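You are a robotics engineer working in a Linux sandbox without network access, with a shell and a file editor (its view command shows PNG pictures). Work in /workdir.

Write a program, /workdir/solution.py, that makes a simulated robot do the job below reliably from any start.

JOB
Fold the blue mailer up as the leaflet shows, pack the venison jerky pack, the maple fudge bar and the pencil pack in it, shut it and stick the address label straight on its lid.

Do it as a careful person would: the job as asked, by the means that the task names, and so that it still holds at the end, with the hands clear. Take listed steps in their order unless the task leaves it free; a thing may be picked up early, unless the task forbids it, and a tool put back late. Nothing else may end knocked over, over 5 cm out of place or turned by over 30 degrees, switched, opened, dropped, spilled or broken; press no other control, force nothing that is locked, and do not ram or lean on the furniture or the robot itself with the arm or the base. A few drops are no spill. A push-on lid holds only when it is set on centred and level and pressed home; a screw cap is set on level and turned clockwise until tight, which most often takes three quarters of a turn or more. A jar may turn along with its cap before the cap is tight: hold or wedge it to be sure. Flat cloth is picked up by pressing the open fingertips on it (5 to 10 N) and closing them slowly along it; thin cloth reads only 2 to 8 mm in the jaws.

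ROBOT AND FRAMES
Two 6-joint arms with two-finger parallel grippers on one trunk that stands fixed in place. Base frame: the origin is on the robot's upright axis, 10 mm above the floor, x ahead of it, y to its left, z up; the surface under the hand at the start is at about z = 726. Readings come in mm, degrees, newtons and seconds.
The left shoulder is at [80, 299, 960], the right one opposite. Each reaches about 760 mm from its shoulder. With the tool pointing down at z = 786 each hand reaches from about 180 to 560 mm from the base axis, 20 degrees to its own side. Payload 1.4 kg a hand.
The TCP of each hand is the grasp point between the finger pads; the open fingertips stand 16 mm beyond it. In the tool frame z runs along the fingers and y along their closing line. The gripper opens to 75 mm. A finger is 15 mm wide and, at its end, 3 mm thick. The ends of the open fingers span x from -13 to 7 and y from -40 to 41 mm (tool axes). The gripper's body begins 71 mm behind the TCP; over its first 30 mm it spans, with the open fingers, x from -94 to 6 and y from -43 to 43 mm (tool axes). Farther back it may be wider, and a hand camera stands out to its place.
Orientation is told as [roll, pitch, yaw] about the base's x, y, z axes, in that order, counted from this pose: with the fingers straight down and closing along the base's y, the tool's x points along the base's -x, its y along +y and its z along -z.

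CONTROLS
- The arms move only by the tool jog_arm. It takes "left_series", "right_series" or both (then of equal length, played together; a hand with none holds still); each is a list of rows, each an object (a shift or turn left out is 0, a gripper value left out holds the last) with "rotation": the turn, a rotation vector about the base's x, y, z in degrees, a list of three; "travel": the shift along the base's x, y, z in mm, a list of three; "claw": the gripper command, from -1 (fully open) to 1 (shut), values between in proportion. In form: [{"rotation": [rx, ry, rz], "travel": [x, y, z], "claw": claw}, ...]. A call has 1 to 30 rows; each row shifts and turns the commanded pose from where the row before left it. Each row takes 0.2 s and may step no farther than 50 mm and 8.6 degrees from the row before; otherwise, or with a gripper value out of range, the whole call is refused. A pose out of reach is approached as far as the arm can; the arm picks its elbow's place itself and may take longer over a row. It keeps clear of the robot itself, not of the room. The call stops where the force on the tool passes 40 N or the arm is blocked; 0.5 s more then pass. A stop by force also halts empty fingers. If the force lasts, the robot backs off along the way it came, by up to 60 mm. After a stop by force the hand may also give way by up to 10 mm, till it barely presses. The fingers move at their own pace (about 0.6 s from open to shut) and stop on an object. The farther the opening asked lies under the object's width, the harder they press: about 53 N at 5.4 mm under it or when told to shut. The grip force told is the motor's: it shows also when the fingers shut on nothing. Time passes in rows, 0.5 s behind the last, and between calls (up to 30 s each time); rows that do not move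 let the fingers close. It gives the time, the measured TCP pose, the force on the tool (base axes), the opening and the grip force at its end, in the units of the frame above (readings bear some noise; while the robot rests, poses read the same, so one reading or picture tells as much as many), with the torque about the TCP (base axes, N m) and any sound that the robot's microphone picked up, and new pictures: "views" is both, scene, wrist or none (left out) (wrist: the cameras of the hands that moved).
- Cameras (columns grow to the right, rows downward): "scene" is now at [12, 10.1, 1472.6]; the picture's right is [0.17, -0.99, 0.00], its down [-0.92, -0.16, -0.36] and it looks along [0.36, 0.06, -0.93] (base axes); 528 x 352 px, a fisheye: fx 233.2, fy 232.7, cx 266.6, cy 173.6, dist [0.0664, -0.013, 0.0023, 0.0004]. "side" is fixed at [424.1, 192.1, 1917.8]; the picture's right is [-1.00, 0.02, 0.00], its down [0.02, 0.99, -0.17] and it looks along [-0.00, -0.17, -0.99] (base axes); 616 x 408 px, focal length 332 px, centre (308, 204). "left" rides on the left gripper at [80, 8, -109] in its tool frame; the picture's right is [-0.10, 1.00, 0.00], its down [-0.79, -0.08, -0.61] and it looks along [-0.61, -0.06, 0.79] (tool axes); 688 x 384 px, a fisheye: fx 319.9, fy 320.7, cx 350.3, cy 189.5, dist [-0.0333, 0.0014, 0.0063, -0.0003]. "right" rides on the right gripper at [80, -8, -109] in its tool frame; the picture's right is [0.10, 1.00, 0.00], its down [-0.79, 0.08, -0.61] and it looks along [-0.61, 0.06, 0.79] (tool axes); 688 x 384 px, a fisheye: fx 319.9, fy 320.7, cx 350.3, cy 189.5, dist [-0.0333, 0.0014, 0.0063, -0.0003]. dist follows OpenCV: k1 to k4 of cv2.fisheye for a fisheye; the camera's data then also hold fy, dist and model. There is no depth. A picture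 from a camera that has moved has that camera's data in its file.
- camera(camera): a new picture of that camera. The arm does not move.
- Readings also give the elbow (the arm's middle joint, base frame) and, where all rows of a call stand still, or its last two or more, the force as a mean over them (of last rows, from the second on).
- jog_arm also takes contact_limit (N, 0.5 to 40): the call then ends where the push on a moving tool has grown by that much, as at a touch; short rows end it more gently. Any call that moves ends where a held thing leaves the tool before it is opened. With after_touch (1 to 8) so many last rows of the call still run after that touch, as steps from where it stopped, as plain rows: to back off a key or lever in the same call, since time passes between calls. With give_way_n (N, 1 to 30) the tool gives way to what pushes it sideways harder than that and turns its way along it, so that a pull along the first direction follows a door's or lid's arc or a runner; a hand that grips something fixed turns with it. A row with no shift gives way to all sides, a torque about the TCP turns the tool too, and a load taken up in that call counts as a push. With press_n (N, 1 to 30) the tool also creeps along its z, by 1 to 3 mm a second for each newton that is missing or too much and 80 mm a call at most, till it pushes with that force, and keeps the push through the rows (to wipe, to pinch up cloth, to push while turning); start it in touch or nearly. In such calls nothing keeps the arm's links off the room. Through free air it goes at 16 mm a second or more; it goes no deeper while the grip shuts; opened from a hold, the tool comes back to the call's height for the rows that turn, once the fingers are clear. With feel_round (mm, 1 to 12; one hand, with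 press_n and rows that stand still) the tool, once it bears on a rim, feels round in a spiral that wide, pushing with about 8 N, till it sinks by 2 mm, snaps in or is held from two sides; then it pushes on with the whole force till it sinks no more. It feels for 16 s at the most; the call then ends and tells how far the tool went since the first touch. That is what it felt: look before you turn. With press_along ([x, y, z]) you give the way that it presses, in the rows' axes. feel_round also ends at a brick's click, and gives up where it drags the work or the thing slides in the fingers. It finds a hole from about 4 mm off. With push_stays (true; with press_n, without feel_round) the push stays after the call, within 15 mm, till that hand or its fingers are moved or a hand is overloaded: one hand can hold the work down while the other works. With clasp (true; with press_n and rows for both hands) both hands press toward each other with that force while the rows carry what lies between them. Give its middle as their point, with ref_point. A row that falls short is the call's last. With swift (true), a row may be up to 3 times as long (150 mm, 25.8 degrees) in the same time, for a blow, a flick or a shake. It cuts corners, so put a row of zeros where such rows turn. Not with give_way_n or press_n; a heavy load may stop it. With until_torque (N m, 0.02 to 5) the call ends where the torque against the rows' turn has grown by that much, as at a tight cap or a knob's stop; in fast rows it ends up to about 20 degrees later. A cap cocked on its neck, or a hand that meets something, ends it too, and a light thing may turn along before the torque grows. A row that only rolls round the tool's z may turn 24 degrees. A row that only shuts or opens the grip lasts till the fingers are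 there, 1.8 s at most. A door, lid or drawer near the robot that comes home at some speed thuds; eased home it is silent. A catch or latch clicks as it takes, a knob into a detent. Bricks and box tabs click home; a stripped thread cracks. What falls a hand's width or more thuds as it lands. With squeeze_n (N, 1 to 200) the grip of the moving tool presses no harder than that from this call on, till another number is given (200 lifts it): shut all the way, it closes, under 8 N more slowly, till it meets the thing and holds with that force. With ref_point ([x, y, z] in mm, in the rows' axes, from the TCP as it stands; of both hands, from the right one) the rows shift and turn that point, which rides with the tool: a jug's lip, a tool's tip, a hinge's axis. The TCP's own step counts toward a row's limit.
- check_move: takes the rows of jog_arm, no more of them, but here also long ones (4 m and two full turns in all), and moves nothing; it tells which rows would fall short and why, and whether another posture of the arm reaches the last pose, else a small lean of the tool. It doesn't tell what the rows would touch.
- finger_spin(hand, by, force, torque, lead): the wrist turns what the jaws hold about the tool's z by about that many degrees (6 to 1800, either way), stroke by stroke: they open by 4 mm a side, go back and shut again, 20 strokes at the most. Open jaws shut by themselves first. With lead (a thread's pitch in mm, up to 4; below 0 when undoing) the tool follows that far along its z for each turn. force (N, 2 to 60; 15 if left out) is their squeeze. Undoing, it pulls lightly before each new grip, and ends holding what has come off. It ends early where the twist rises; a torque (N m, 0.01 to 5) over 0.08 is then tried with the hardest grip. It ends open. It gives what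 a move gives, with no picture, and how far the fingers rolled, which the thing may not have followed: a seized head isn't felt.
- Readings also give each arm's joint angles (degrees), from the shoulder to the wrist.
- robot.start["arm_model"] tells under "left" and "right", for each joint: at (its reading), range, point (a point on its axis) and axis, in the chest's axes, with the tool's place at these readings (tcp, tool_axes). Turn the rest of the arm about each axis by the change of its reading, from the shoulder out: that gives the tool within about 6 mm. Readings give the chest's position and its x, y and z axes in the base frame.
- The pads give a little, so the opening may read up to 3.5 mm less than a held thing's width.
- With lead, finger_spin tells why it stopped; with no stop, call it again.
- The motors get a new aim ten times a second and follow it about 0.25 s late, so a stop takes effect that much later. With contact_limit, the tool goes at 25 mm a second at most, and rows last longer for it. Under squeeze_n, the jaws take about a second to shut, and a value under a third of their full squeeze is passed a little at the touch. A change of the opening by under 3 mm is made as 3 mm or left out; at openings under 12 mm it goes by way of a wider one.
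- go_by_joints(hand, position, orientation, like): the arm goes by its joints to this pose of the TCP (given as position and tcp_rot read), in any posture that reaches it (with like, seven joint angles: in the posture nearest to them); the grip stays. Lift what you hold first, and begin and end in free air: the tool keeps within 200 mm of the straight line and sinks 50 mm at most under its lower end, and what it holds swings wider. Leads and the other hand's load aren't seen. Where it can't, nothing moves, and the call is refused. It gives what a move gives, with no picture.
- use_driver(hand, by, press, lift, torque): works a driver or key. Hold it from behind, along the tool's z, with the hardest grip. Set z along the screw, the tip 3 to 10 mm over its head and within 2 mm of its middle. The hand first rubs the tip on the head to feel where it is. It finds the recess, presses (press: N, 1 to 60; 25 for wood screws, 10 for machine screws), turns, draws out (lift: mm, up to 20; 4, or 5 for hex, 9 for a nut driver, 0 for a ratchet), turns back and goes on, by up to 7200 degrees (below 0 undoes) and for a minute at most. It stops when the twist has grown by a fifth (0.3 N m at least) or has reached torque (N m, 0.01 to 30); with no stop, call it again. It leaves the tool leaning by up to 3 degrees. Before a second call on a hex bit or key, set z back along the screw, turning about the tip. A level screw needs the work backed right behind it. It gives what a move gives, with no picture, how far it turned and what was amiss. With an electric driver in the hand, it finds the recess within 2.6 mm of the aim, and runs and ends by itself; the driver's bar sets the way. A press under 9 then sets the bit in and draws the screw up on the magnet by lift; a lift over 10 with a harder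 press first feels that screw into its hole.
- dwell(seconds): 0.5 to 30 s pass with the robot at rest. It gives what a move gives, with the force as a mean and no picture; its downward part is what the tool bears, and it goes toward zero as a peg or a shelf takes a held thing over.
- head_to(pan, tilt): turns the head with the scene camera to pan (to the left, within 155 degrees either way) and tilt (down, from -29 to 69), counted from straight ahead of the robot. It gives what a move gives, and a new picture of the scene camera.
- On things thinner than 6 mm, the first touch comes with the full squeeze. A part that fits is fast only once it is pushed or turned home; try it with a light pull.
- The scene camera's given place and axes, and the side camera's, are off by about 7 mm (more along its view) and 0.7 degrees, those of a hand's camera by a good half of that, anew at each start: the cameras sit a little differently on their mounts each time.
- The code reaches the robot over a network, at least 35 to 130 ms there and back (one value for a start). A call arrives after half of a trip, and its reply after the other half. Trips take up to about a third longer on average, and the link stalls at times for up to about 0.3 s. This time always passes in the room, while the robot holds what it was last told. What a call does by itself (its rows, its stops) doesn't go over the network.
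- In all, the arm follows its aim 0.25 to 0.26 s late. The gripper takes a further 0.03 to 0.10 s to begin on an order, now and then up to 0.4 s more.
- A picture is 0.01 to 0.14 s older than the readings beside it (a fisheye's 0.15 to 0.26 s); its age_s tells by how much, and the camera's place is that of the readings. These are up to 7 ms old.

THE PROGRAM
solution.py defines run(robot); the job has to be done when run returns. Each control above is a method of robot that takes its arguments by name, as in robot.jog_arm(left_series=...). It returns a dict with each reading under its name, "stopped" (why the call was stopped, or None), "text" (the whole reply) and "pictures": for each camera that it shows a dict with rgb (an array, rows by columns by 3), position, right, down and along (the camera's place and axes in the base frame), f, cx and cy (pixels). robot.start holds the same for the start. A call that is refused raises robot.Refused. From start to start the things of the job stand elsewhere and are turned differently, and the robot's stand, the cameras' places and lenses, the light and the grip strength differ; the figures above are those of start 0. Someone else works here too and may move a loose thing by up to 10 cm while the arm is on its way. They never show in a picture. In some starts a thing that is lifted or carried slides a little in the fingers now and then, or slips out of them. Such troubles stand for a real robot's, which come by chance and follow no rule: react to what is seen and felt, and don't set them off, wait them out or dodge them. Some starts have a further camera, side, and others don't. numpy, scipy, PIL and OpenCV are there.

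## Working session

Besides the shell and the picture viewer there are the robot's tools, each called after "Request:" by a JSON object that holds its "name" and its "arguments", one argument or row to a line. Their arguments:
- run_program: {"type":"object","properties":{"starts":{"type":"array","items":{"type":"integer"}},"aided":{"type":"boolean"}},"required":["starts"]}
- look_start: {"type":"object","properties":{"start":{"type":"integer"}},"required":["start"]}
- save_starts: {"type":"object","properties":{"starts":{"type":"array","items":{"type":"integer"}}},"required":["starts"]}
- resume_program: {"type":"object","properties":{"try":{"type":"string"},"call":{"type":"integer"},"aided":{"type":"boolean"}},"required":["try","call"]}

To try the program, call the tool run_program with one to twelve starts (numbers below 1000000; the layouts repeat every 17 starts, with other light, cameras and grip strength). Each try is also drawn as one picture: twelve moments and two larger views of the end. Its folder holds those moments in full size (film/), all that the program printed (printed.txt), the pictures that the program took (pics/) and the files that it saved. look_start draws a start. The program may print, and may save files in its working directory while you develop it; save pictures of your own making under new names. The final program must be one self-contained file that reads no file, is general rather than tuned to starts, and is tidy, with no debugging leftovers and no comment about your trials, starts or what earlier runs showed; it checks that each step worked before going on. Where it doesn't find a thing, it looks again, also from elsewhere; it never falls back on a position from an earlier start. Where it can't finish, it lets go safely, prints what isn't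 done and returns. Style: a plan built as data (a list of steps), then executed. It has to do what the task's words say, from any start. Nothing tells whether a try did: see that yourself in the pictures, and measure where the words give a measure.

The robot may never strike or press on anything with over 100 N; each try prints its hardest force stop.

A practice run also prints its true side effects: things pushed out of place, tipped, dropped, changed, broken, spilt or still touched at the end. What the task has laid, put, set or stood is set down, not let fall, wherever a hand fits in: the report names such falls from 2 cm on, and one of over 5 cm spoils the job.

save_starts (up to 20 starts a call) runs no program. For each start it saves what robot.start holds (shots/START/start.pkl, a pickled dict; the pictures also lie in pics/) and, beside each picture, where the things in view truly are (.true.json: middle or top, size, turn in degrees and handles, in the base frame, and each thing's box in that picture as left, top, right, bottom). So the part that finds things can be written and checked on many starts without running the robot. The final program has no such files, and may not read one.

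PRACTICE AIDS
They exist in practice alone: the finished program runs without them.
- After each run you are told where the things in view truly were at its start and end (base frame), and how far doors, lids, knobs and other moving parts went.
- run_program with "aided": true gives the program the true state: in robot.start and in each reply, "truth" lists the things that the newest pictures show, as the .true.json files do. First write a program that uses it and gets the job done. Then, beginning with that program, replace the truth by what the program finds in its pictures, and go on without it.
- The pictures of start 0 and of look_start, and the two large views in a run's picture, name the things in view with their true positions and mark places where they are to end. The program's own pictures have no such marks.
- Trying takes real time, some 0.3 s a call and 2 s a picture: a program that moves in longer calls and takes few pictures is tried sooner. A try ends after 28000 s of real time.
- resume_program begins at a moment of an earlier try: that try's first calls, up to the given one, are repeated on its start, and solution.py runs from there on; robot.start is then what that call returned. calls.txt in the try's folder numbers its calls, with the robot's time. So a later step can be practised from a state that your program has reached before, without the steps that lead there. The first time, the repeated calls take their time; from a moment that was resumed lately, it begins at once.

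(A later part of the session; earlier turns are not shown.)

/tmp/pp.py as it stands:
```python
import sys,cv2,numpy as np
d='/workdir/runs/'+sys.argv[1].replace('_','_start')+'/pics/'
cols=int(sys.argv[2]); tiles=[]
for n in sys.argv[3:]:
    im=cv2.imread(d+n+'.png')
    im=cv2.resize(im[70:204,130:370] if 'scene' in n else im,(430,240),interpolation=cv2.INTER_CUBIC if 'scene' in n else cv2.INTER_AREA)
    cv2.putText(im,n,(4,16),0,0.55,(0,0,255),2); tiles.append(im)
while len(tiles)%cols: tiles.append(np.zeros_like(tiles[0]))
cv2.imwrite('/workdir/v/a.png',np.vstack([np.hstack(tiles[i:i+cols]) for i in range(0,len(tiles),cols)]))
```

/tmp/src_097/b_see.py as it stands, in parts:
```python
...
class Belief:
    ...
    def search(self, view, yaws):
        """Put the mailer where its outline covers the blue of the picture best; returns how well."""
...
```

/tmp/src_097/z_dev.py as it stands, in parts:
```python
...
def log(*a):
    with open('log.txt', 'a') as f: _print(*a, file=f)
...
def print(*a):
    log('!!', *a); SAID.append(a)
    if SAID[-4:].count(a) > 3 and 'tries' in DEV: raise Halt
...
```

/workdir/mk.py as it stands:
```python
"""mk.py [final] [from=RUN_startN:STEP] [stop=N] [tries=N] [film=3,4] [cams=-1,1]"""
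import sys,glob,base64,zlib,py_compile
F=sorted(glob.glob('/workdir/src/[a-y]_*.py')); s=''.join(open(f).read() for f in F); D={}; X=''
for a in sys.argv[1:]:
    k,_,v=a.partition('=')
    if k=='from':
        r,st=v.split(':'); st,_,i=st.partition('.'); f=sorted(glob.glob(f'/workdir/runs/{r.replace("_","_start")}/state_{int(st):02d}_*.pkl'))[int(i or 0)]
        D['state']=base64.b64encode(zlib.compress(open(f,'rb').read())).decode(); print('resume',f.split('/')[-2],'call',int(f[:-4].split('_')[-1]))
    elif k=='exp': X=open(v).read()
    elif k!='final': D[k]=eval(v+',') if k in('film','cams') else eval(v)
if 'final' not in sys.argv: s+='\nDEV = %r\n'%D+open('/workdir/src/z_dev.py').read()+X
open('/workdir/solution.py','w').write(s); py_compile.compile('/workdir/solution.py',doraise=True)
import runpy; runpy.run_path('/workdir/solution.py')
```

View /workdir/v/a.png

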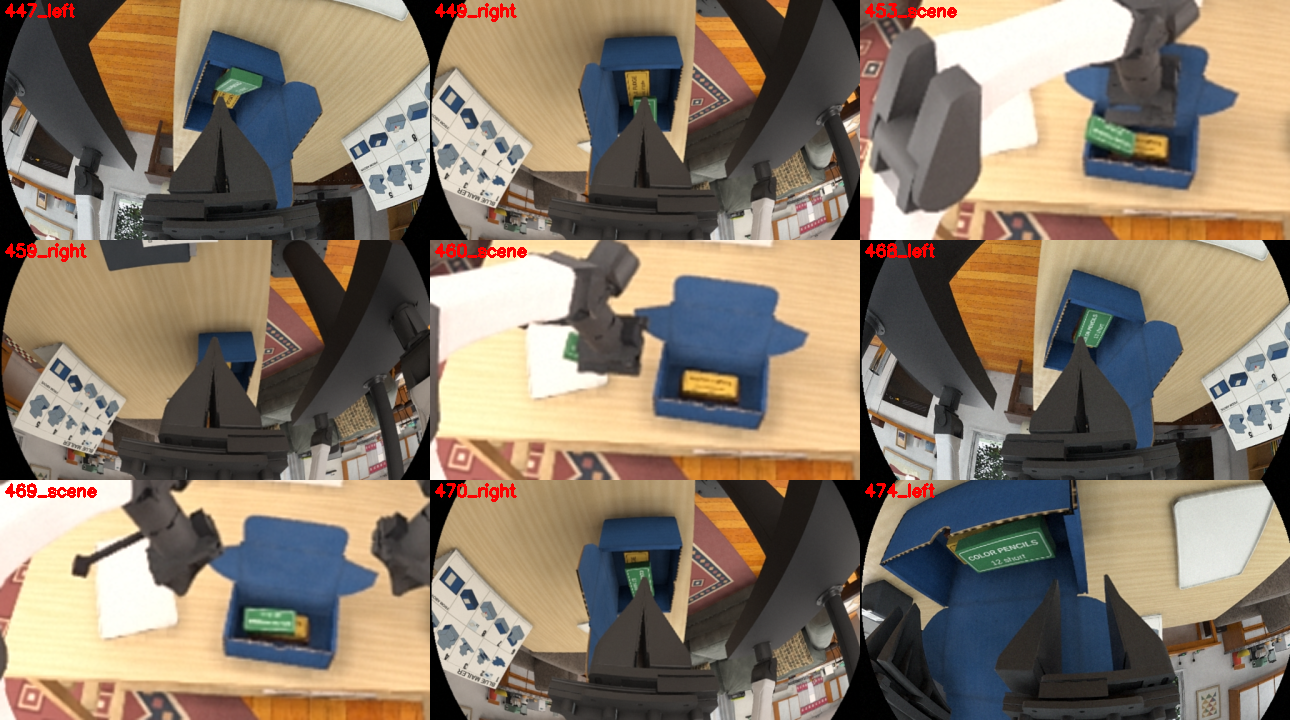

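```bash
cd /workdir && grep -n "def sight" -A42 src/e_job.py; grep -n "def perform" -A62 src/e_job.py; ls runs/098_start3009/pics | grep png | tail -75 | tr '\n' ' '
```

```text
205:    def sight(self, side, thing):
206-        """Check and sharpen a thing's place with the camera of the hand that is about to take it."""
207-        frame, seen = self.places[thing], self.spot(thing, self.picture(side))
208-        if seen:
209-            seen = self.places[thing] = Frame(seen.origin, frame.yaw + wrap(seen.yaw - frame.yaw, 180))
210-        elif frame is self.confirmed:
211-            return
212-        else:
213-            self.look_for(thing)
214-            self.confirmed = self.places[thing] if norm(self.places[thing].origin - frame.origin) < 12 else None
215-        if not seen or apart(frame, seen) > 45 or abs(frame.origin[2] - seen.origin[2]) > 10:
216-            raise Trouble(f"the {thing.name} is not where it was")
217-        vars(frame).update(vars(seen))  # the acts that follow refer to this very frame
218-
219-    def stage(self):
220-        """A frame near the mailer round which both hands can move freely."""
221-        return Frame(np.clip(self.belief.frame.origin, [350, -100, 0], [430, 100, np.inf]), -90)
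222-
223-    def peek(self, *sides):
224-        """Check and sharpen the mailer's place with the cameras of the hands that are about to touch it."""
225-        self.belief.loosen(4, 4)
226-        if not self.belief.try_update([self.picture(side) for side in sides], 20, 0.55):
227-            raise Trouble("the mailer is not where it was")
228-
229-    def inspect(self, parts=()):
230-        """Look at the mailer with all three cameras.  The creases of `parts` may be anywhere."""
231-        self.travel(*[Aim(side, [side * 165, -30, 190], hold_rot(side * 75, 0, side * 20), 0, TIP) for side in SIDES],
232-                    frame=self.stage())
233-        belief, views = self.belief, [self.picture(side) for side in NAME]
234-        self.move([Aim(side, [side * 320, -30, 190], pace=40) for side in SIDES], frame=self.stage())
235-        expected, tried = belief.mean.copy(), []
236-        half_raised = [(self.earlier, {"back": angle}, True) for angle in (-38, 48) if "back" in parts]
237-        for guess, angles, widely in ((expected, {}, False), (expected, {}, True), (self.earlier, {}, True), *half_raised):
238-            belief.mean = guess.copy()
239-            self.expect(angles)
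240-            if widely:
241-                belief.search(views[1], np.arange(-60, 61, 10))
242-                belief.update(views, 30)
243-                for part in [*parts] * min(2, len(parts)):
244-                    belief.scan(views, part, np.arange(-48, 141, 4))
245-            belief.loosen(8, 8)
246-            fit, agreement = belief.update(views, 24), belief.agreement(views)
247-            quality = min(fit + 0.1, agreement)
522:    def perform(self, plan):
523-        """Carry the steps out in their order; returns those that are not done."""
524-        undone = []
525-        for number, step in enumerate(plan):
526-            if any(earlier.vital for earlier in undone) or not self.achieve(step, plan[number + 1:number + 9]):
527-                undone.append(step)
528-        return undone
285_left.png 286_scene.png 287_right.png 291_left.png 292_right.png 313_left.png 314_scene.png 315_right.png 318_left.png 320_left.png 326_right.png 327_scene.png 335_left.png 336_scene.png 337_right.png 340_left.png 342_left.png 348_right.png 349_scene.png 357_left.png 358_scene.png 359_right.png 362_left.png 364_left.png 370_right.png 371_scene.png 379_left.png 380_scene.png 381_right.png 385_left.png 386_right.png 393_left.png 394_scene.png 395_right.png 399_left.png 400_right.png 405_left.png 406_scene.png 407_right.png 411_left.png 412_right.png 417_left.png 418_scene.png 419_right.png 423_left.png 424_right.png 429_left.png 430_scene.png 431_right.png 435_left.png 436_right.png 452_left.png 453_scene.png 454_right.png 458_left.png 459_right.png 469_left.png 470_scene.png 471_right.png 475_left.png 476_right.png 486_left.png 487_scene.png 488_right.png 492_left.png 493_right.png 507_left.png 508_scene.png 509_right.png 512_right.png 514_right.png 522_left.png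 538_left.png 539_scene.png 540_right.png 
```

```bash
cd /workdir && ./py /tmp/pp.py 098_3009 3 380_scene 385_left 386_right 394_scene 399_left 400_right 418_scene 423_left 424_right 430_scene 435_left 436_right; sed -n 247,275p src/e_job.py; sed -n 455,522p src/e_job.py; grep -n "def try_update" -A22 src/b_see.py; sed -n 388,420p src/f_plan.py
```

```text
            quality = min(fit + 0.1, agreement)
            tried.append((agreement + fit / 2 - 0.02 * widely, quality, belief.mean, belief.cov))
            if quality > 0.92:
                break
        _, quality, belief.mean, belief.cov = max(tried, key=lambda entry: entry[0])
        if quality < 0.7:
            raise Trouble("the mailer does not look as it should")
        self.earlier, self.views = belief.mean.copy(), views

    # ---- keeping the mailer where the hands can work on it

    def easiest(self, aims, frame, lift=0):
        """The first of the aims with enough reach and room, or else the best, and the mm that it has to spare."""
        clearance = self.clearance_test(aims[0].side, aims[0].jaws)

        def spare(aim, place):
            joints, margin = joints_for(aim._replace(at=place), frame)
            return min(12, margin, *self.belief.leeway(aim.side, joints, hand_balls(round(aim.jaws))), clearance(joints) + 35)

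        spares = [min(spare(aim, place) for place in (aim.at, aim.at + lift * UP, backed(aim, 120).at)) for aim in aims]
        return aims[np.argmax(spares)], max(spares)

    def better_place(self, needs, enough):
        """The course to a better place for the mailer, if the first of the coming needs is not met where it lies."""
        start = self.belief.frame
        card = np.pad(start.to_local(card_points(*self.belief.poses())), [(0, 0), (0, 1)])

        def lying(frame):
            balls = placed(card, frame.origin, frame.axes)
    def draw_clear(self, side, laden):
        """If the hand is close to something, move it a little along the freest way."""
        arm, posture = self.arms[side], self.posture(side)
        clearance = self.clearance_test(side, arm.opening)
        tips = [posture.tcp + posture.rot @ [0, y * arm.opening / 2, 12] for y in SIDES]

        def freedom(shift):
            way = [inverse(side, posture.tcp + share * shift, posture.rot) for share in (0.3, 0.6, 1)]
            crossed = sum(card_depth(tip, shift[None], *self.belief.poses())[0] < 1.2 for tip in tips)
            spare = sum(min(clearance(joints), 15) + 5 * min(margin, 0) for joints, margin in way)
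            return spare - 60 * crossed - norm(shift[:2]) / 3

        if clearance(inverse(side, *posture[:2])[0]) < 12:
            ways = [UP, -posture.rot[:, 2], (0, -side, 0), (0, -2 * side, -0.8), (-1, 0, 0), (-1, 0, -0.8), (-1, -side, 0)]
            shift = max((35 * np.add(way, UP) for way in (ways[:1] if laden else ways)), key=freedom)
            self.move(Aim(side, self.place_of(side, ROOM) + shift @ ROOM.axes, pace=10), frame=ROOM)

    def withdraw(self):
        """Let go of the mailer and draw the hands away from it.  A hand that has a firm hold goes last."""
        for side, arm in sorted(self.arms.items(), key=lambda item: item[1].opening - item[1].wanted.jaws):
            laden = self.taken and self.taken.aim.side == side
            if not laden:
                with suppress(Trouble):
                    self.move(Aim(side, point=TIP, push=NO_PUSH),
                              Aim(side, jaws=min(OPEN, arm.opening + 14) * (arm.opening > 1), rows=2), squeeze_n=200)
            for _ in range(3):
                with suppress(Trouble):
                    self.draw_clear(side, laden)

    # ---- steps

    def carry_out(self, acts):
        for verb, arguments, options in acts:
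            getattr(self, verb)(*arguments, **options)

    def is_done(self, step):
        folded = all(low <= self.belief.angle(part) <= high for part, (low, high) in step.folds.items())
        return folded and (step.test is None or step.test(self))

    def attempt(self, step, later):
        if "calibrated" in self.facts and not self.taken:
            self.make_room([step, *later])
        acts, self.views = step.acts(self), None
        self.carry_out(acts)

    def achieve(self, step, later):
        """Attempt a step till a look at the mailer shows that it is done."""
        self.attempts, known = -1, len(self.facts)
        for _ in range(3 * ATTEMPTS):
            try:
                if "calibrated" in self.facts and not self.views:
                    self.inspect({part: None for some in [step, *step.rests_on] for part in some.folds})
                if self.is_done(step):
                    return True
                self.attempts += 1
                if self.attempts >= (ATTEMPTS if step.vital else 1) + 2 * (len(self.facts) - known):
                    break
                self.attempt(next((earlier for earlier in step.rests_on if not self.is_done(earlier)), step), later)
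            except (Trouble, *UNREADABLE) as trouble:
                print(f"{step.name}: {trouble}")
                self.views = None
                self.withdraw()
        if self.taken:
            with suppress(Trouble):
                self.put_back()
        return False

    def perform(self, plan):
343:    def try_update(self, views, reach, least):
344-        """Update, but only if at least that share of the edges then fits."""
345-        before = self.mean.copy(), self.cov
346-        fitted = self.update(views, reach) >= least
347-        if not fitted:
348-            self.mean, self.cov = before
349-        return fitted
350-
351-
352-def read_pose(reply, side):
353-    rot = Rotation.from_euler("xyz", reply[NAME[side] + "_tcp_rot"], degrees=True).as_matrix() @ TOOL_DOWN
354-    return np.array(reply[NAME[side] + "_position"], float), rot
355-
        return at_tuck(on_tuck(lid, 0, 38 if job.belief.angle("tuck") < 12 else -10, above), **more)

    return [fly(*wings(0, lid, out=80, high=120, jaws=34)), peek(LEFT, RIGHT),
            go(wings(0, lid, pace=12)), grip(SIDES, 200, ONE_CARD, "the lid's wing"),
            go(*[wings(0, angle) for angle in sweep(lid, 0, 5)], *[wings(share, 0) for share in sweep(0, 1, 0.045)],
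               wings(1, 0, rows=8)),
            expect({("wing", side): 90 for side in SIDES}),
            go(*[wings(1, angle) for angle in sweep(0, 45, 3)]), expect({"lid": 60}),
            leave_wing(RIGHT),
            go(at_tuck([110, -45, 205]), pressing(45, 16), pressing(45, pace=8)),
            leave_wing(LEFT),
            go(*map(pressing, sweep(50, 90, 5)), pause(RIGHT, 5)), go(*map(pressing, sweep(85, 40, 5)))]


PIN = np.array([-95, 15, 76])


def pin_box(aim):
    """Pin the box down by its left wall, with the right hand at the aim."""
    return [fly(Aim(LEFT, PIN + [-25, 0, 50], hold_rot(0, 0, -20), 0, TIP), aim), peek(LEFT, RIGHT),
            *hold_down(LEFT, PIN, 26)]


UNPIN = go(Aim(LEFT, push=NO_PUSH), Aim(LEFT, PIN + [-25, 0, 50]))


def crease_tuck(job):
    """Press the lid flat and bend the tuck flap over the front wall's edge."""
    lid, tuck, bent = job.belief.angle("lid"), job.belief.angle("tuck"), swing([0, -60, 74], [0, -1, 0], -UP)
    return [*pin_box(at_tuck(on_tuck(lid, tuck, 42, 30))),
            go(*[at_tuck(on_tuck(angle, tuck, 42, 2), pace=12) for angle in sweep(lid, 88, 6)],
               *[at_tuck(bent(angle, 42, 5), 15 + angle / 4, pace=8) for angle in sweep(max(tuck, 10), 50, 10)],
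               pause(RIGHT, 4)),
```

View /workdir/v/a.png

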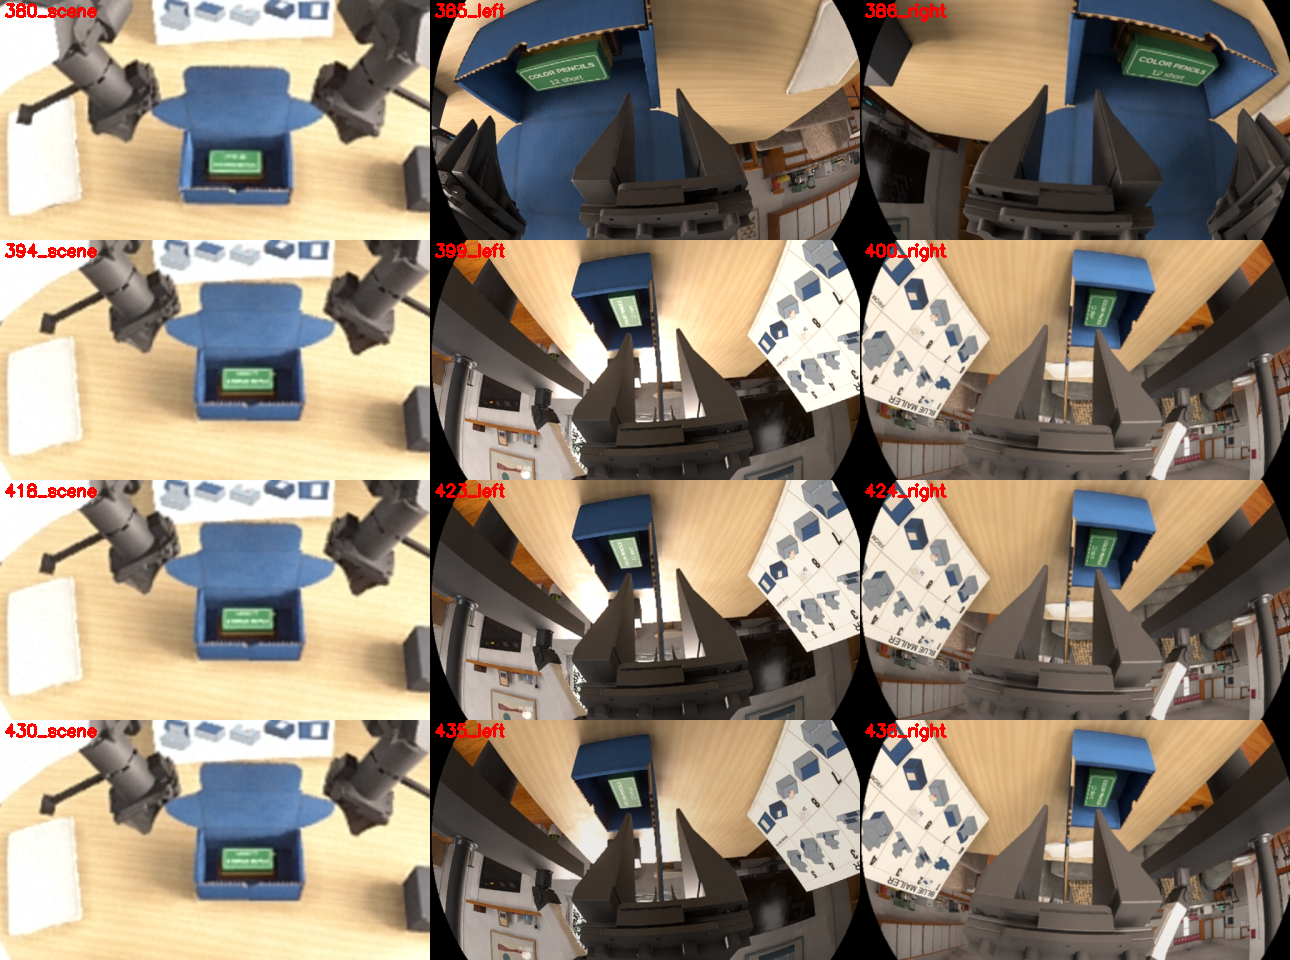

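```bash
cd /workdir && grep -n "^ATTEMPTS\|ATTEMPTS =" src/*.py; cat src/z_dev.py | cut -c1-220; sed -n 20,110p src/b_see.py
```

```text
src/e_job.py:12:ATTEMPTS = 9


# ================================================================ development wrapper
import pickle, base64, zlib, time, traceback
np.set_printoptions(precision=1, suppress=True, linewidth=220)
TN = {'front': 'front wall', 'back': 'back wall', 'lid': 'lid', 'tuck': 'tuck flap', 'front ear': 'front ear', 'back ear': 'back ear', 'wing': 'lid wing', 'outer': 'outer wall', 'ridge': 'wall top', 'inner': 'inner wall'
def tname(p): return 'blue mailer ' + (TN[p] if isinstance(p, str) else NAME[p[1]] + ' ' + TN[p[0]])
def short(n): return ''.join(w[0] for w in n.split()[2:])
def log(*a):
    with open('log.txt', 'a') as f: _print(*a, file=f)
_print = print
def print(*a):
    log('!!', *a); SAID.append(a)
    if SAID[-4:].count(a) > 3 and 'tries' in DEV: raise Halt
SAID = []
class Halt(BaseException): pass
_Job = Job
class Job(_Job):
    n = 0; t = 0; T = {}; cur = None; attempts = 0
    def call(self, control, **k):
        r = super().call(control, **k); self.n += 1; self.t = r.get('t', self.t); out = []
        for t in r.get('truth') or []:
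            old = self.T.get(t['name'], {})
            if 'now' in t:
                if abs(t['now'] - old.get('now', 0)) > 1.5: out.append('%s=%.0f' % (short(t['name']), t['now']))
            elif 'tilt' in t and old and any(t[k] != old[k] for k in ('centre', 'yaw', 'tilt')): out.insert(0, '%s%s y%.0f t%s' % (t['name'][:4], [int(x) for x in t['centre']], t['yaw'], t['tilt']))
            self.T[t['name']] = t
        if r.get('stopped') or 'out of reach' in r['text']: out.append(str([l[:160] for l in r['text'].split('\n') if 'stopped' in l or 'reach' in l][:2])); open('text%03d.txt' % self.n, 'w').write(r['text'] + repr(k))
        if r.get('heard'): out.append('heard ' + str(r['heard']))
        if out: log('     ', self.n, ' '.join(out))
        return r
    def move(self, *steps, frame=None, **k):
        F = frame or self.belief.frame
        try: return super().move(*steps, frame=frame, **k)
        finally:
            for s in sorted({a.side for st in steps for a in ([st] if isinstance(st, Aim) else st)}):
                a = self.arms[s]; w = forward(s, self.belief.from_reading(s, a.wanted.reading, a.wanted.push)); p = self.place_of(s, F)
                log('  ', self.n, 't%.0f' % self.t, NAME[s][0], p, 'err', p - F.to_local(w.tcp + w.rot @ a.wanted.point), 'F', a.force @ F.axes, 'g', a.opening)
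            if self.cur in DEV.get('film', ()):
                for s in DEV.get('cams', SIDES): self.picture(s)
    def play(self, rows, **k):
        rows = list(rows); cur = {s: a.wanted for s, a in self.arms.items()}; m = 99
        for row in rows:
            cur.update(row); A, B = [arm_balls(forward(s, cur[s].reading), hand_balls(round(cur[s].jaws))) for s in SIDES]
            m = min(m, (cdist(A[:, :3], B[:, :3]) - B[:, 3] - A[:, 3:]).min())
        if m < 18: log('   arms %.0f' % m)
        return super().play(rows, **k)
    def picture(self, side):
        v = super().picture(side)
        if 'fake' not in self.robot.start:
            pickle.dump(dict(side=side, picture=v.picture, reading=v.reading, push=v.push, cast=self.casts[side], balls=np.vstack([self.balls(LEFT), self.balls(RIGHT)]), mean=self.belief.mean.copy(), mounts=self.belief.m
        return v
    def report(self, tag):
        B = self.belief; t = self.T.get('blue mailer'); f = np.r_[B.frame.origin, B.frame.yaw]
        log('  ', self.n, tag, f, 'err', f - [*t['centre'], t['yaw']] + [0, 0, 1, 0] if t else '', ' '.join('%s %.0f/%.0f' % (short(tname(p)), B.angle(p), self.T.get(tname(p), {}).get('now', np.nan)) for p in PARTS[1:] i
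    def peek(self, *a):
        try: super().peek(*a)
        finally: self.report('peek')
    def inspect(self, *a):
        try: super().inspect(*a)
        finally: self.report('inspect %.2f' % self.belief.agreement(self.views or []))
    def spot(self, thing, view):
        f = super().spot(thing, view); t = self.T.get(thing.name)
        log('  ', self.n, 'spot', thing.name[:5], NAME[view.side][0], f and (np.r_[f.origin[:2] - t['centre'][:2], wrap(f.yaw - t['yaw'], 180)] if t else np.r_[f.origin, f.yaw])); return f
    def settle(self, side):
        if 'travel' in [f.name for f in traceback.extract_stack()]: log('!! settle', NAME[side], self.n, self.arms[side].lag)
        super().settle(side)
    def shift(self, c):
        log('   drag to', c.end.origin, round(c.end.yaw), 'bow', c.bow); super().shift(c)
    def haul(self, aims, acts):
        bp = self.better_place
        def f(n, e):
            g = bp(n, e); F = g.end if g else self.belief.frame
            if g: log('   drag to', F.origin, '%.0fH' % F.yaw, 'bow', g.bow)
            log('   spare %.0f' % n[0].spare(F, self), 'lying %.0f' % self.clutter.distance(card_points(*panel_poses(F, self.belief.mean[88:]))).min()); del self.better_place; return g
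        self.better_place = f; super().haul(aims, acts)
    def make_room(self, coming):
        super().make_room(coming); log('   spare %.0f' % Needs(coming[0].acts(self), coming[0].sweeps).spare(self.belief.frame, self), 'lying %.0f' % self.clutter.distance(card_points(*self.belief.poses())).min())
    def perform(self, plan):
        left = super().perform(plan); T = self.T
        if T:
            F = Frame(T['blue mailer']['centre'], T['blue mailer']['yaw'])
            log('!! END t%.0f clicks %d' % (self.t, self.clicks), *['%s%s y%.0f t%s' % (n.name[:3], np.int32(F.to_local(np.array(T[n.name]['centre']))).tolist(), wrap(T[n.name]['yaw'] - F.yaw, 180), T[n.name]['tilt']) fo
        return left
    def attempt(self, step, later):
        self.cur = PLAN.index(step)
        S = {k: v for k, v in vars(self).items() if k not in ('robot', 'views', 'arms', 'belief', 'places', 'facts', 'taken', 'set_down')}; S['facts'] = [getattr(f, 'name', f) for f in self.facts]
        S['clutter'] = np.int16(self.clutter.heights); S['T'] = dict(self.T)
        pickle.dump((S, vars(self.belief), {s: {**vars(a), 'wanted': tuple(a.wanted)} for s, a in self.arms.items()}, {k.name: (f.origin, f.yaw) for k, f in self.places.items()}), open('state_%02d_%03d.pkl' % (self.cur, 
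        log('== %d %s  call %d t%.0f' % (self.cur, step.name, self.n, self.t))
        if self.cur >= DEV.get('stop', 99): raise Halt
        TRIES[self.cur] = TRIES.get(self.cur, 0) + 1
        if TRIES[self.cur] > DEV.get('tries', 19) + 2 * ('pack' in step.name): raise Halt
        super().attempt(step, later)
FIT = [0]; TRIES = {}
_update = Belief.update
def _upd(self, *a):
    FIT[0] = _update(self, *a); return FIT[0]
Belief.update = _upd
def restore(job, state):
    S, B, A, P = state; vars(job).update(S); vars(job.belief).update(B); job.clutter = Clutter(job.clutter, job.belief.table)
    for s in SIDES: vars(job.arms[s]).update(A[s]); job.arms[s].wanted = Row(*A[s]['wanted'])
    N = {t.name: t for t in [*PACKS, LABEL]}; job.places = {N[k]: Frame(*f) for k, f in P.items()}; job.facts = {N.get(f, f) for f in job.facts}; job.taken = None; job.set_down = set(job.facts); job.attempts = 0; job.cli
_run = run
def run(robot):
    try:
        if 'state' not in DEV: return _run(robot)
        job = Job.__new__(Job); job.robot = robot; job.belief = Belief(None); job.arms = {s: Arm.__new__(Arm) for s in SIDES}; job.views = type('V', (list,), {'__bool__': lambda s: True})(); job.earlier = None
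        restore(job, pickle.loads(zlib.decompress(base64.b64decode(DEV['state']))))
        job.earlier = job.belief.mean.copy()
        if 'experiment' in globals(): return experiment(job)
        for step in job.perform(PLAN[DEV.get('at', job.cur):]): print('Not done:', step.name)
    except Halt: log('!! halt')
    except Exception: log(traceback.format_exc()); _print("CRASHED, see log.txt")
        self.rgb = cv2.GaussianBlur(np.float32(np.minimum(picture["rgb"] * gains, 255 * gains.min())), (0, 0), 0.6)
        red, blue = self.rgb[..., 0], self.rgb[..., 2]
        self.contrast = blue - red
        self.blueness = self.contrast / (blue + red + 20)
        self.focal = np.array([picture["f"], picture.get("fy", picture["f"])])
        self.centre = np.array([picture["cx"], picture["cy"]])
        self.lens = np.r_[picture["dist"][::-1], 1]
        self.wobble = np.zeros(6)
        self.eye, self.axes = given_pose(picture)

    def project(self, points):
        local = (points - self.eye) @ self.axes
        radius = norm(local[..., :2]) + 1e-9
        angle = np.minimum(np.arctan2(radius, local[..., 2]), 1.6)
        return self.centre + self.focal * local[..., :2] * (angle * np.polyval(self.lens, angle ** 2) / radius)[..., None]

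    def rays(self, pixels):
        flat = (pixels - self.centre) / self.focal
        table = np.linspace(0, 1.6, 200)
        angle = np.interp(norm(flat), table * np.polyval(self.lens, table ** 2), table)[..., None]
        return np.concatenate([unit(flat) * np.sin(angle), np.cos(angle)], axis=-1) @ self.axes.T

    def on_level(self, pixels, z):
        rays = self.rays(pixels)
        return self.eye + rays * (z - self.eye[2]) / np.minimum(rays[..., 2:], -1e-3)

    def sample(self, image, pixels):
        return map_coordinates(image, [pixels[..., 1], pixels[..., 0]], order=1, mode="nearest")

    def mask_robot(self, balls):
        """Mark the pixels that show the room and not the robot, and of those the card's."""
        rows, columns = self.contrast.shape
        pixels = np.dstack(np.meshgrid(np.arange(1.5, columns, 4), np.arange(1.5, rows, 4)))
        rays = self.rays(pixels)
        centres = balls[:, :3] - self.eye
        far = norm(centres) > balls[:, 3] + 30
        cones = np.sqrt(1 - (balls[far, 3] / norm(centres[far])) ** 2)
        clear = (rays @ unit(centres[far]).T < cones).all(-1) & (norm(pixels - self.centre) < columns / 2)
        if self.eye[2] > PLATE[1, 2]:
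            clear &= self.on_level(pixels, PLATE[1, 2])[..., 0] > PLATE[1, 0] + 10
        self.clear = np.kron(cv2.erode(np.uint8(clear), np.ones((3, 3))), np.ones((4, 4))) > 0
        _, patches, stats, _ = cv2.connectedComponentsWithStats(np.uint8(self.blueness > 0.19))
        areas = np.r_[0, stats[1:, cv2.CC_STAT_AREA]]
        self.card = (areas > areas.max() / 12)[patches] & self.clear

    def shows(self, points):
        pixels = self.project(points)
        framed = ((pixels > 5) & (pixels < np.array(self.clear.shape[::-1]) - 6)).all(-1)
        return framed & (self.sample(np.uint8(self.clear), pixels) > 0)

    def colour_cast(self):
        """The gain of red over blue that gives the card its usual colour."""
        blue = self.blueness[self.card]
        return float(np.exp(np.arctanh(np.median(blue)) - np.arctanh(0.33))) if len(blue) > 2000 else 1.0

    def from_above(self, image, z):
        """The image as a map of the level z, and where the map is valid."""
        points = MAP + [0, 0, z]
        return cv2.remap(image, np.float32(self.project(points)), None, cv2.INTER_LINEAR), self.shows(points)

    def outline_mask(self, rots, offsets):
        mask = np.zeros(self.contrast.shape, np.uint8)
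        for panel, rot, offset in zip(PANELS.values(), rots, offsets):
            corners = self.project(offset + panel.outline @ rot[:, :2].T)
            cv2.fillPoly(mask, [np.int32(corners * 16)], 1, shift=4)
        return mask > 0

    def expected_blue(self, rots, offsets):
        covered = np.zeros(self.contrast.shape, np.uint8)
        for part, corners in COVERS.items():
            pixels = self.project(offsets[PARTS.index(part)] + corners @ rots[PARTS.index(part)].T)
            cv2.fillConvexPoly(covered, cv2.convexHull(np.int32(pixels)), 1)
        return self.outline_mask(rots, offsets) & self.clear & (self.card | (covered == 0))

    def match_edges(self, rots, offsets, reach):
        """Look up to `reach` pixels across each visible card edge for where the blue ends.

        Returns the samples' numbers, their places, the pixels gained per mm of their
        shift, and the pixels to the edge found (NaN where there is none).
        """
        rot = rots[EDGE_PANEL]
        middle = offsets[EDGE_PANEL] + np.einsum("nij,nj->ni", rot, EDGE_POINT)
        outward = np.einsum("nij,nj->ni", rot, EDGE_NORMAL)
        sight = unit(middle - self.eye)
        facing = -(sight * rot[:, :, 2]).sum(1)
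        across = unit(np.cross(sight, np.cross(rot[:, :, 2], outward))) * np.sign(facing)[:, None]
        face = rot[:, :, 2] * np.sign(facing)[:, None]
        points = middle + CARD / 2 * np.where(EDGE_CUT[:, None], face, across)
        pixels = self.project(points)
        slope = np.stack([self.project(points + step) - pixels for step in np.eye(3)], axis=-1)
        along = np.einsum("nij,nj->ni", slope, np.cross(rot[:, :, 2], outward))
```

```bash
cd /workdir && sed -n 225,350p src/b_see.py; cat t0.py | cut -c1-200
```

```text
    def from_reading(self, side, reading, push):
        joints = reading
        for _ in range(6):
            joints = joints + reading - self.to_reading(side, joints, push)
        return joints

    def leeway(self, side, joints, hand):
        """The mm that a posture leaves to the joints' ends and to the robot's body, in truth and as the robot reads it."""
        reading = self.to_reading(side, joints, np.zeros(3))
        balls = np.vstack([placed(hand, *forward(side, angles)[:2]) for angles in (joints, reading)])
        return joint_margin(reading), body_gaps(balls).min() - 3

    def place(self, view):
        """Put the view's camera where it is believed to be; returns its twist per entry."""
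        own, twists = self.errors(view.side), np.zeros((6, self.CAMERA))
        if view.side == HEAD:
            eye, axes = given_pose(view.picture)
        else:
            joints = self.from_reading(view.side, view.reading, view.push)
            arm = forward(view.side, joints)
            eye, axes = arm.tcp + arm.rot @ self.mounts[view.side][0], arm.rot @ self.mounts[view.side][1]
            twists[:, :21] = turns(arm.axes, arm.points) @ self.error_terms(view.side, joints, view.push)
        mount = own[21:27] + view.wobble
        view.eye, view.axes = eye + axes @ mount[:3], axes @ from_rotvec(mount[3:])
        twists[:, 21:27] = np.hstack([shifts(axes.T), turns(axes.T, view.eye)])
        return twists

    def search(self, view, yaws):
        """Put the mailer where its outline covers the blue of the picture best; returns how well."""
        score = np.float32(np.where(view.card, 1, -1) * view.clear)
        bordered = cv2.copyMakeBorder(score, *[80] * 4, cv2.BORDER_CONSTANT)

        def outline(pose):
            return view.outline_mask(*panel_poses(Frame([*pose[:2], self.table], pose[2]), self.mean[self.CREASES:]))

        def cover(pose):
            return score[outline(pose)].sum()

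        def slid(yaw):
            mask = np.uint8(outline([*self.frame.origin[:2], yaw]))
            x, y, width, height = cv2.boundingRect(mask)
            match = cv2.matchTemplate(bordered, np.float32(mask[y:y + height, x:x + width]), cv2.TM_CCORR)
            shift = np.subtract(cv2.minMaxLoc(match)[3], (x + 80, y + 80))
            return np.array([*view.on_level(view.project(self.frame.origin) + shift, self.table)[:2], yaw])

        guesses = sorted(map(slid, self.frame.yaw + yaws), key=cover)[-6:]
        best = max((climb(cover, guess, [24, 24, 8], 1) for guess in guesses), key=cover)
        self.expect_at(Frame([*best[:2], self.table], wrap(best[2] + 90) - 90), 15)
        return score[outline(best)].mean()

    def agreement(self, views):
        """The share of the blue and of the mailer's outline that lie on each other."""
        poses = self.poses()
        masks = [(view.expected_blue(*poses), view.card) for view in views]
        return (sum((a & b).sum() for a, b in masks) + 500) / (sum((a | b).sum() for a, b in masks) + 500)

    def scan(self, views, part, angles):
        """Set a crease to the angle that the pictures bear out best."""
        expected, scores = self.angle(part), []
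        for angle in angles:
            self.mean[self.slot(part)] = angle
            found = np.concatenate([view.match_edges(*self.poses(), 3)[3] for view in views])
            edges = np.nansum(1.3 - (found / 4) ** 2) - 0.3 * len(found)
            scores.append(edges + 1000 * self.agreement(views) - 0.05 * abs(angle - expected))
        self.expect(part, angles[np.argmax(scores)], 4)

    def panel_twists(self, rots, offsets):
        twists = np.zeros((len(PARTS), 6, self.SIZE - self.POSE))
        twists[0, :, :4] = np.hstack([shifts(np.eye(3)), turns([0, 0, 1.0], offsets[0])])
        for k, panel in enumerate(PANELS.values()):
            if panel.parent:
                twists[k] = twists[PARTS.index(panel.parent)]
                twists[k, :, 3 + k] = turns(rots[k] @ panel.axis, offsets[k] + rots[k] @ panel.pivot)[:, 0]
        if self.angle("back") < TIPPED:
            back = PARTS.index("back")
            twists[:, :, 3 + back] = twists[back, :, 3 + back] - twists[:, :, 3 + back]
        return twists

    def update(self, views, reach=16.0):
        """Fit the state to the card's edges in the views; returns the share of edges that fit."""
        prior = np.r_[self.mean, np.zeros(6 * len(views))]
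        firmness = np.diag(np.r_[np.zeros(self.SIZE), np.tile(self.WOBBLE ** -2, len(views))])
        firmness[:self.SIZE, :self.SIZE] = np.linalg.inv(self.cov)
        state = np.concatenate([self.mean] + [view.wobble for view in views])
        for pixels in np.r_[reach, np.geomspace(reach, 2.5, int(2.5 * np.log(reach / 2.5)) + 2), 2.5]:
            rots, offsets = self.poses()
            panel_twists = self.panel_twists(rots, offsets)
            normal, pull = firmness.copy(), firmness @ (prior - state)
            fits = []
            for number, view in enumerate(views):
                camera_twists = self.place(view)
                index, points, gain, found = view.match_edges(
                    rots, offsets, max(2, pixels / 3) if view.side == HEAD else pixels)
                miss = found - self.errors(view.side)[27]
                noise = np.hypot(0.4, 0.5 * norm(gain))
                fits.append(abs(miss) < 2.5 * noise)
                wrench = np.hstack([np.cross(points, gain), gain])
                first = self.CAMERA * (view.side + 1)
                slopes = np.zeros((len(index), len(state)))
                slopes[:, first:first + self.CAMERA] = -wrench @ camera_twists
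                slopes[:, first + 27] = 1
                slopes[:, self.POSE:self.SIZE] = np.einsum("ni,nij->nj", wrench, panel_twists[EDGE_PANEL[index]])
                slopes[:, self.SIZE + 6 * number:][:, :6] = slopes[:, first + 21:first + 27]
                spread = np.maximum(noise, pixels / (12 if view.side == HEAD else 4))
                weight = np.nan_to_num(0.3 / (spread ** 2 + miss ** 2 / 2))
                normal += slopes.T @ (slopes * weight[:, None])
                pull += slopes.T @ (weight * np.nan_to_num(miss))
            state += np.linalg.solve(normal, pull)
            self.mean = state[:self.SIZE].copy()
            for view, wobble in zip(views, state[self.SIZE:].reshape(-1, 6)):
                view.wobble = wobble.copy()
        self.cov = np.linalg.inv(normal)[:self.SIZE, :self.SIZE]
        for view in views:
            self.place(view)
        fits = np.concatenate(fits)
        return fits.sum() / max(len(fits), 30)

    def try_update(self, views, reach, least):
        """Update, but only if at least that share of the edges then fits."""
        before = self.mean.copy(), self.cov
        fitted = self.update(views, reach) >= least
        if not fitted:
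            self.mean, self.cov = before
        return fitted

import pickle,glob,time,sys
exec(''.join(open(f).read() for f in sorted(glob.glob('/workdir/src/[a-y]_*.py'))))
np.set_printoptions(precision=2,suppress=True,linewidth=200)
def mounts(S):
    out={}
    for s in SIDES:
        p,R=read_pose(S,s); e,A=given_pose(S['pictures'][NAME[s]]); out[s]=((e-p)@R,R.T@A)
    return out
def views(B,d,F={}):
    q={s:inverse(s,*read_pose(d,s))[0] for s in SIDES}; Z=np.zeros(3)
    balls=np.vstack([arm_balls(forward(s,B.from_reading(s,q[s],F.get(s,Z))),d[NAME[s]+'_grip_width']) for s in SIDES])
    V=[View(s,d['pictures'][n],q.get(s),F.get(s,Z)) for s,n in NAME.items() if n in d['pictures']]
    for v in V: B.place(v); v.mask_robot(balls)
    return V
def load(p): return [pickle.load(open(f,'rb')) for f in sorted(glob.glob(p))]
def draw(B,v,sc=1):
    im=cv2.resize(np.ascontiguousarray(v.picture['rgb'][:,:,::-1]),None,fx=sc,fy=sc,interpolation=cv2.INTER_CUBIC)
    i,P,g,f=v.match_edges(*B.poses(),3)
    for q,x in zip(v.project(P),f): cv2.circle(im,tuple(np.int32(((q+.5)*sc-.5)*16)),16,(0,0,255) if np.isnan(x) else (0,255,0) if abs(x)<1.2 else (0,255,255),-1,cv2.LINE_AA,4)
    return im
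def mont(ims,cols,sc=1):
    H=max(i.shape[0] for i in ims);W=max(i.shape[1] for i in ims); M=np.zeros((-(-len(ims)//cols)*H,cols*W,3),np.uint8)
    for k,im in enumerate(ims): M[k//cols*H:k//cols*H+im.shape[0],k%cols*W:k%cols*W+im.shape[1]]=im
    cv2.imwrite('/workdir/v/a.png',cv2.resize(M,None,fx=sc,fy=sc,interpolation=cv2.INTER_AREA))
TN={'front':'front wall','back':'back wall','lid':'lid','tuck':'tuck flap','front ear':'front ear','back ear':'back ear','wing':'lid wing','outer':'outer wall','ridge':'wall top','inner':'inner wall'}
def tname(p): return 'blue mailer '+(TN[p] if isinstance(p,str) else NAME[p[1]]+' '+TN[p[0]])
def bel(st):
    B=Belief(None); B.mounts,B.mean,B.cov=pickle.load(open(f'/workdir/v/b{st}.pkl','rb')); return B
def pic(f,B=None):
    d=pickle.load(open(f,'rb'))
    if B is None: B=Belief(d['mounts']); B.mean=d['mean'].copy(); B.fix_errors()
    v=View(d['side'],d['picture'],d['reading'],d['push'],d['cast']); B.place(v); v.mask_robot(d['balls']); v.T=d['T']; return B,v
```

```bash
cd /workdir && grep -h "peek" runs/097_start2039/log.txt | tail -3 | cut -c1-420; cat > /tmp/fits.py <<'E'
import glob,re,collections,numpy as np
D=collections.defaultdict(list)
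for f in sorted(glob.glob('/workdir/runs/*/log.txt')):
    r=int(f.split('/')[-2][:3])
    if r<80: continue
    st=None
    for l in open(f):
        if l.startswith('== '): st=int(l.split()[1])
        if ' peek ' in l:
            m=re.search(r'fit ?([0-9.]+)',l)
            if m: D[st].append((float(m.group(1)),f.split('/')[-2]))
for s in sorted(D):
    a=sorted(D[s]); print(s,len(a),'median %.2f'%np.median([x for x,_ in a]),' '.join('%.2f:%s'%(x,n.replace('_start','_')) for x,n in a[:4]))
E
./py /tmp/fits.py; python3 mk.py stop=17
```

```text
   461 peek [ 418.2   -4.7  734.6 -101.3] err [-1.8  0.3 -2.4 -0.3] rbe 82/90 fit 0.99
   481 peek [ 416.4   -5.1  734.6 -100. ] err [-1.6 -0.1 -2.4  0. ] l 88/92 lfe 93/90 rbe 81/90 fit 0.91
   520 peek [445.7  -3.8 734.6 -82.4] err [-2.3  0.2 -2.4 -0.4] l 86/92 lfe 93/90 rbe 78/90 fit 0.59Traceback (most recent call last):
  File "/tmp/fits.py", line 12, in <module>
    for s in sorted(D):
             ~~~~~~^^^
TypeError: '<' not supported between instances of 'NoneType' and 'int'
```

Request:
{"name": "run_program", "arguments": {
  "starts": [3009],
  "aided": true
}}

```text
start 3009: the program ran to its end; ended at 817 s after 467 calls; force stops 0; side effects: none; picture: runs/099_start3009/film.png
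truly, at the start (base frame, mm): blue mailer middle [344.0, 66.0, 746.0], turned -126.0 degrees; venison jerky pack middle [338.0, 408.0, 757.0], turned -72.0 degrees; blue mailer inside top [347.0, 64.0, 748.0], turned -126.0 degrees; maple fudge bar middle [415.0, 430.0, 757.0], turned -74.0 degrees; pencil pack middle [492.0, 452.0, 757.0], turned -76.0 degrees; address label middle [300.0, -380.0, 820.0], turned -94.0 degrees; label feeder middle [340.0, -383.0, 782.0], turned -94.0 degrees; treat tray middle [415.0, 430.0, 749.0], turned -74.0 degrees; blue mailer right lid wing middle [430.0, -137.0, 746.0], turned to 0.0 degrees (shut 90.0, open 0.0); blue mailer right inner wall middle [218.0, -107.0, 746.0], turned to 0.0 degrees (shut 90.0, open 0.0); blue mailer right back ear middle [349.0, -87.0, 746.0], turned to 0.0 degrees (shut 90.0, open 0.0); blue mailer right wall top middle [241.0, -76.0, 746.0], turned to 0.0 degrees (shut 90.0, open 0.0); blue mailer right outer wall middle [265.0, -43.0, 746.0], turned to -0.0 degrees (shut 90.0, open 0.0); blue mailer left front ear middle [338.0, 220.0, 746.0], turned to -0.0 degrees (shut 90.0, open 0.0); blue mailer lid middle [497.0, -44.0, 746.0], turned to -0.0 degrees (shut 90.0, open 0.0); blue mailer tuck flap middle [570.0, -97.0, 746.0], turned to -0.0 degrees (shut 90.0, open 0.0)
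truly, at the end (base frame, mm): blue mailer middle [418.0, -10.0, 746.0], turned -89.0 degrees; venison jerky pack middle [424.0, -6.0, 756.0], turned 91.0 degrees; blue mailer inside top [422.0, -10.0, 748.0], turned -89.0 degrees; maple fudge bar middle [423.0, -7.0, 772.0], turned 91.0 degrees; pencil pack middle [422.0, -8.0, 788.0], turned 91.0 degrees; address label middle [300.0, -380.0, 820.0], turned -94.0 degrees; label feeder middle [340.0, -383.0, 782.0], turned -94.0 degrees; treat tray middle [415.0, 430.0, 749.0], turned -74.0 degrees; blue mailer left lid wing middle [475.0, 105.0, 877.0], turned to -1.3 degrees (shut 90.0, open 0.0); blue mailer right lid wing middle [478.0, -123.0, 876.0], turned to 0.1 degrees (shut 90.0, open 0.0); blue mailer right wall top middle [419.0, -105.0, 819.0], turned to 90.6 degrees (shut 90.0, open 0.0); blue mailer left wall top middle [417.0, 85.0, 819.0], turned to 91.1 degrees (shut 90.0, open 0.0); blue mailer right outer wall middle [419.0, -108.0, 783.0], turned to 89.6 degrees (shut 90.0, open 0.0); blue mailer left outer wall middle [417.0, 89.0, 783.0], turned to 89.6 degrees (shut 90.0, open 0.0); blue mailer right front ear middle [386.0, -105.0, 782.0], turned to 89.5 degrees (shut 90.0, open 0.0); blue mailer left front ear middle [384.0, 85.0, 782.0], turned to 89.5 degrees (shut 90.0, open 0.0)
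truly, parts that move: blue mailer right lid wing turns from 90 (shut) to 0 (open) degrees: 0 at the start, 0 to 0.1 on the way, 0.1 at the end; blue mailer right inner wall turns from 90 (shut) to 0 (open) degrees: 0 at the start, 0 to 107.4 on the way, 88.9 at the end; blue mailer right back ear turns from 90 (shut) to 0 (open) degrees: 0 at the start, 0 to 147.8 on the way, 89.5 at the end; blue mailer right wall top turns from 90 (shut) to 0 (open) degrees: 0 at the start, 0 to 99 on the way, 90.6 at the end; blue mailer right outer wall turns from 90 (shut) to 0 (open) degrees: -0 at the start, -0 to 90.3 on the way, 89.6 at the end; blue mailer left front ear turns from 90 (shut) to 0 (open) degrees: -0 at the start, -42.8 to 143.8 on the way, 89.5 at the end; blue mailer lid turns from 90 (shut) to 0 (open) degrees: -0 at the start, -0.1 to 0.1 on the way, 0.1 at the end; blue mailer tuck flap turns from 90 (shut) to 0 (open) degrees: -0 at the start, -0 to -0 on the way, 0 at the end
```

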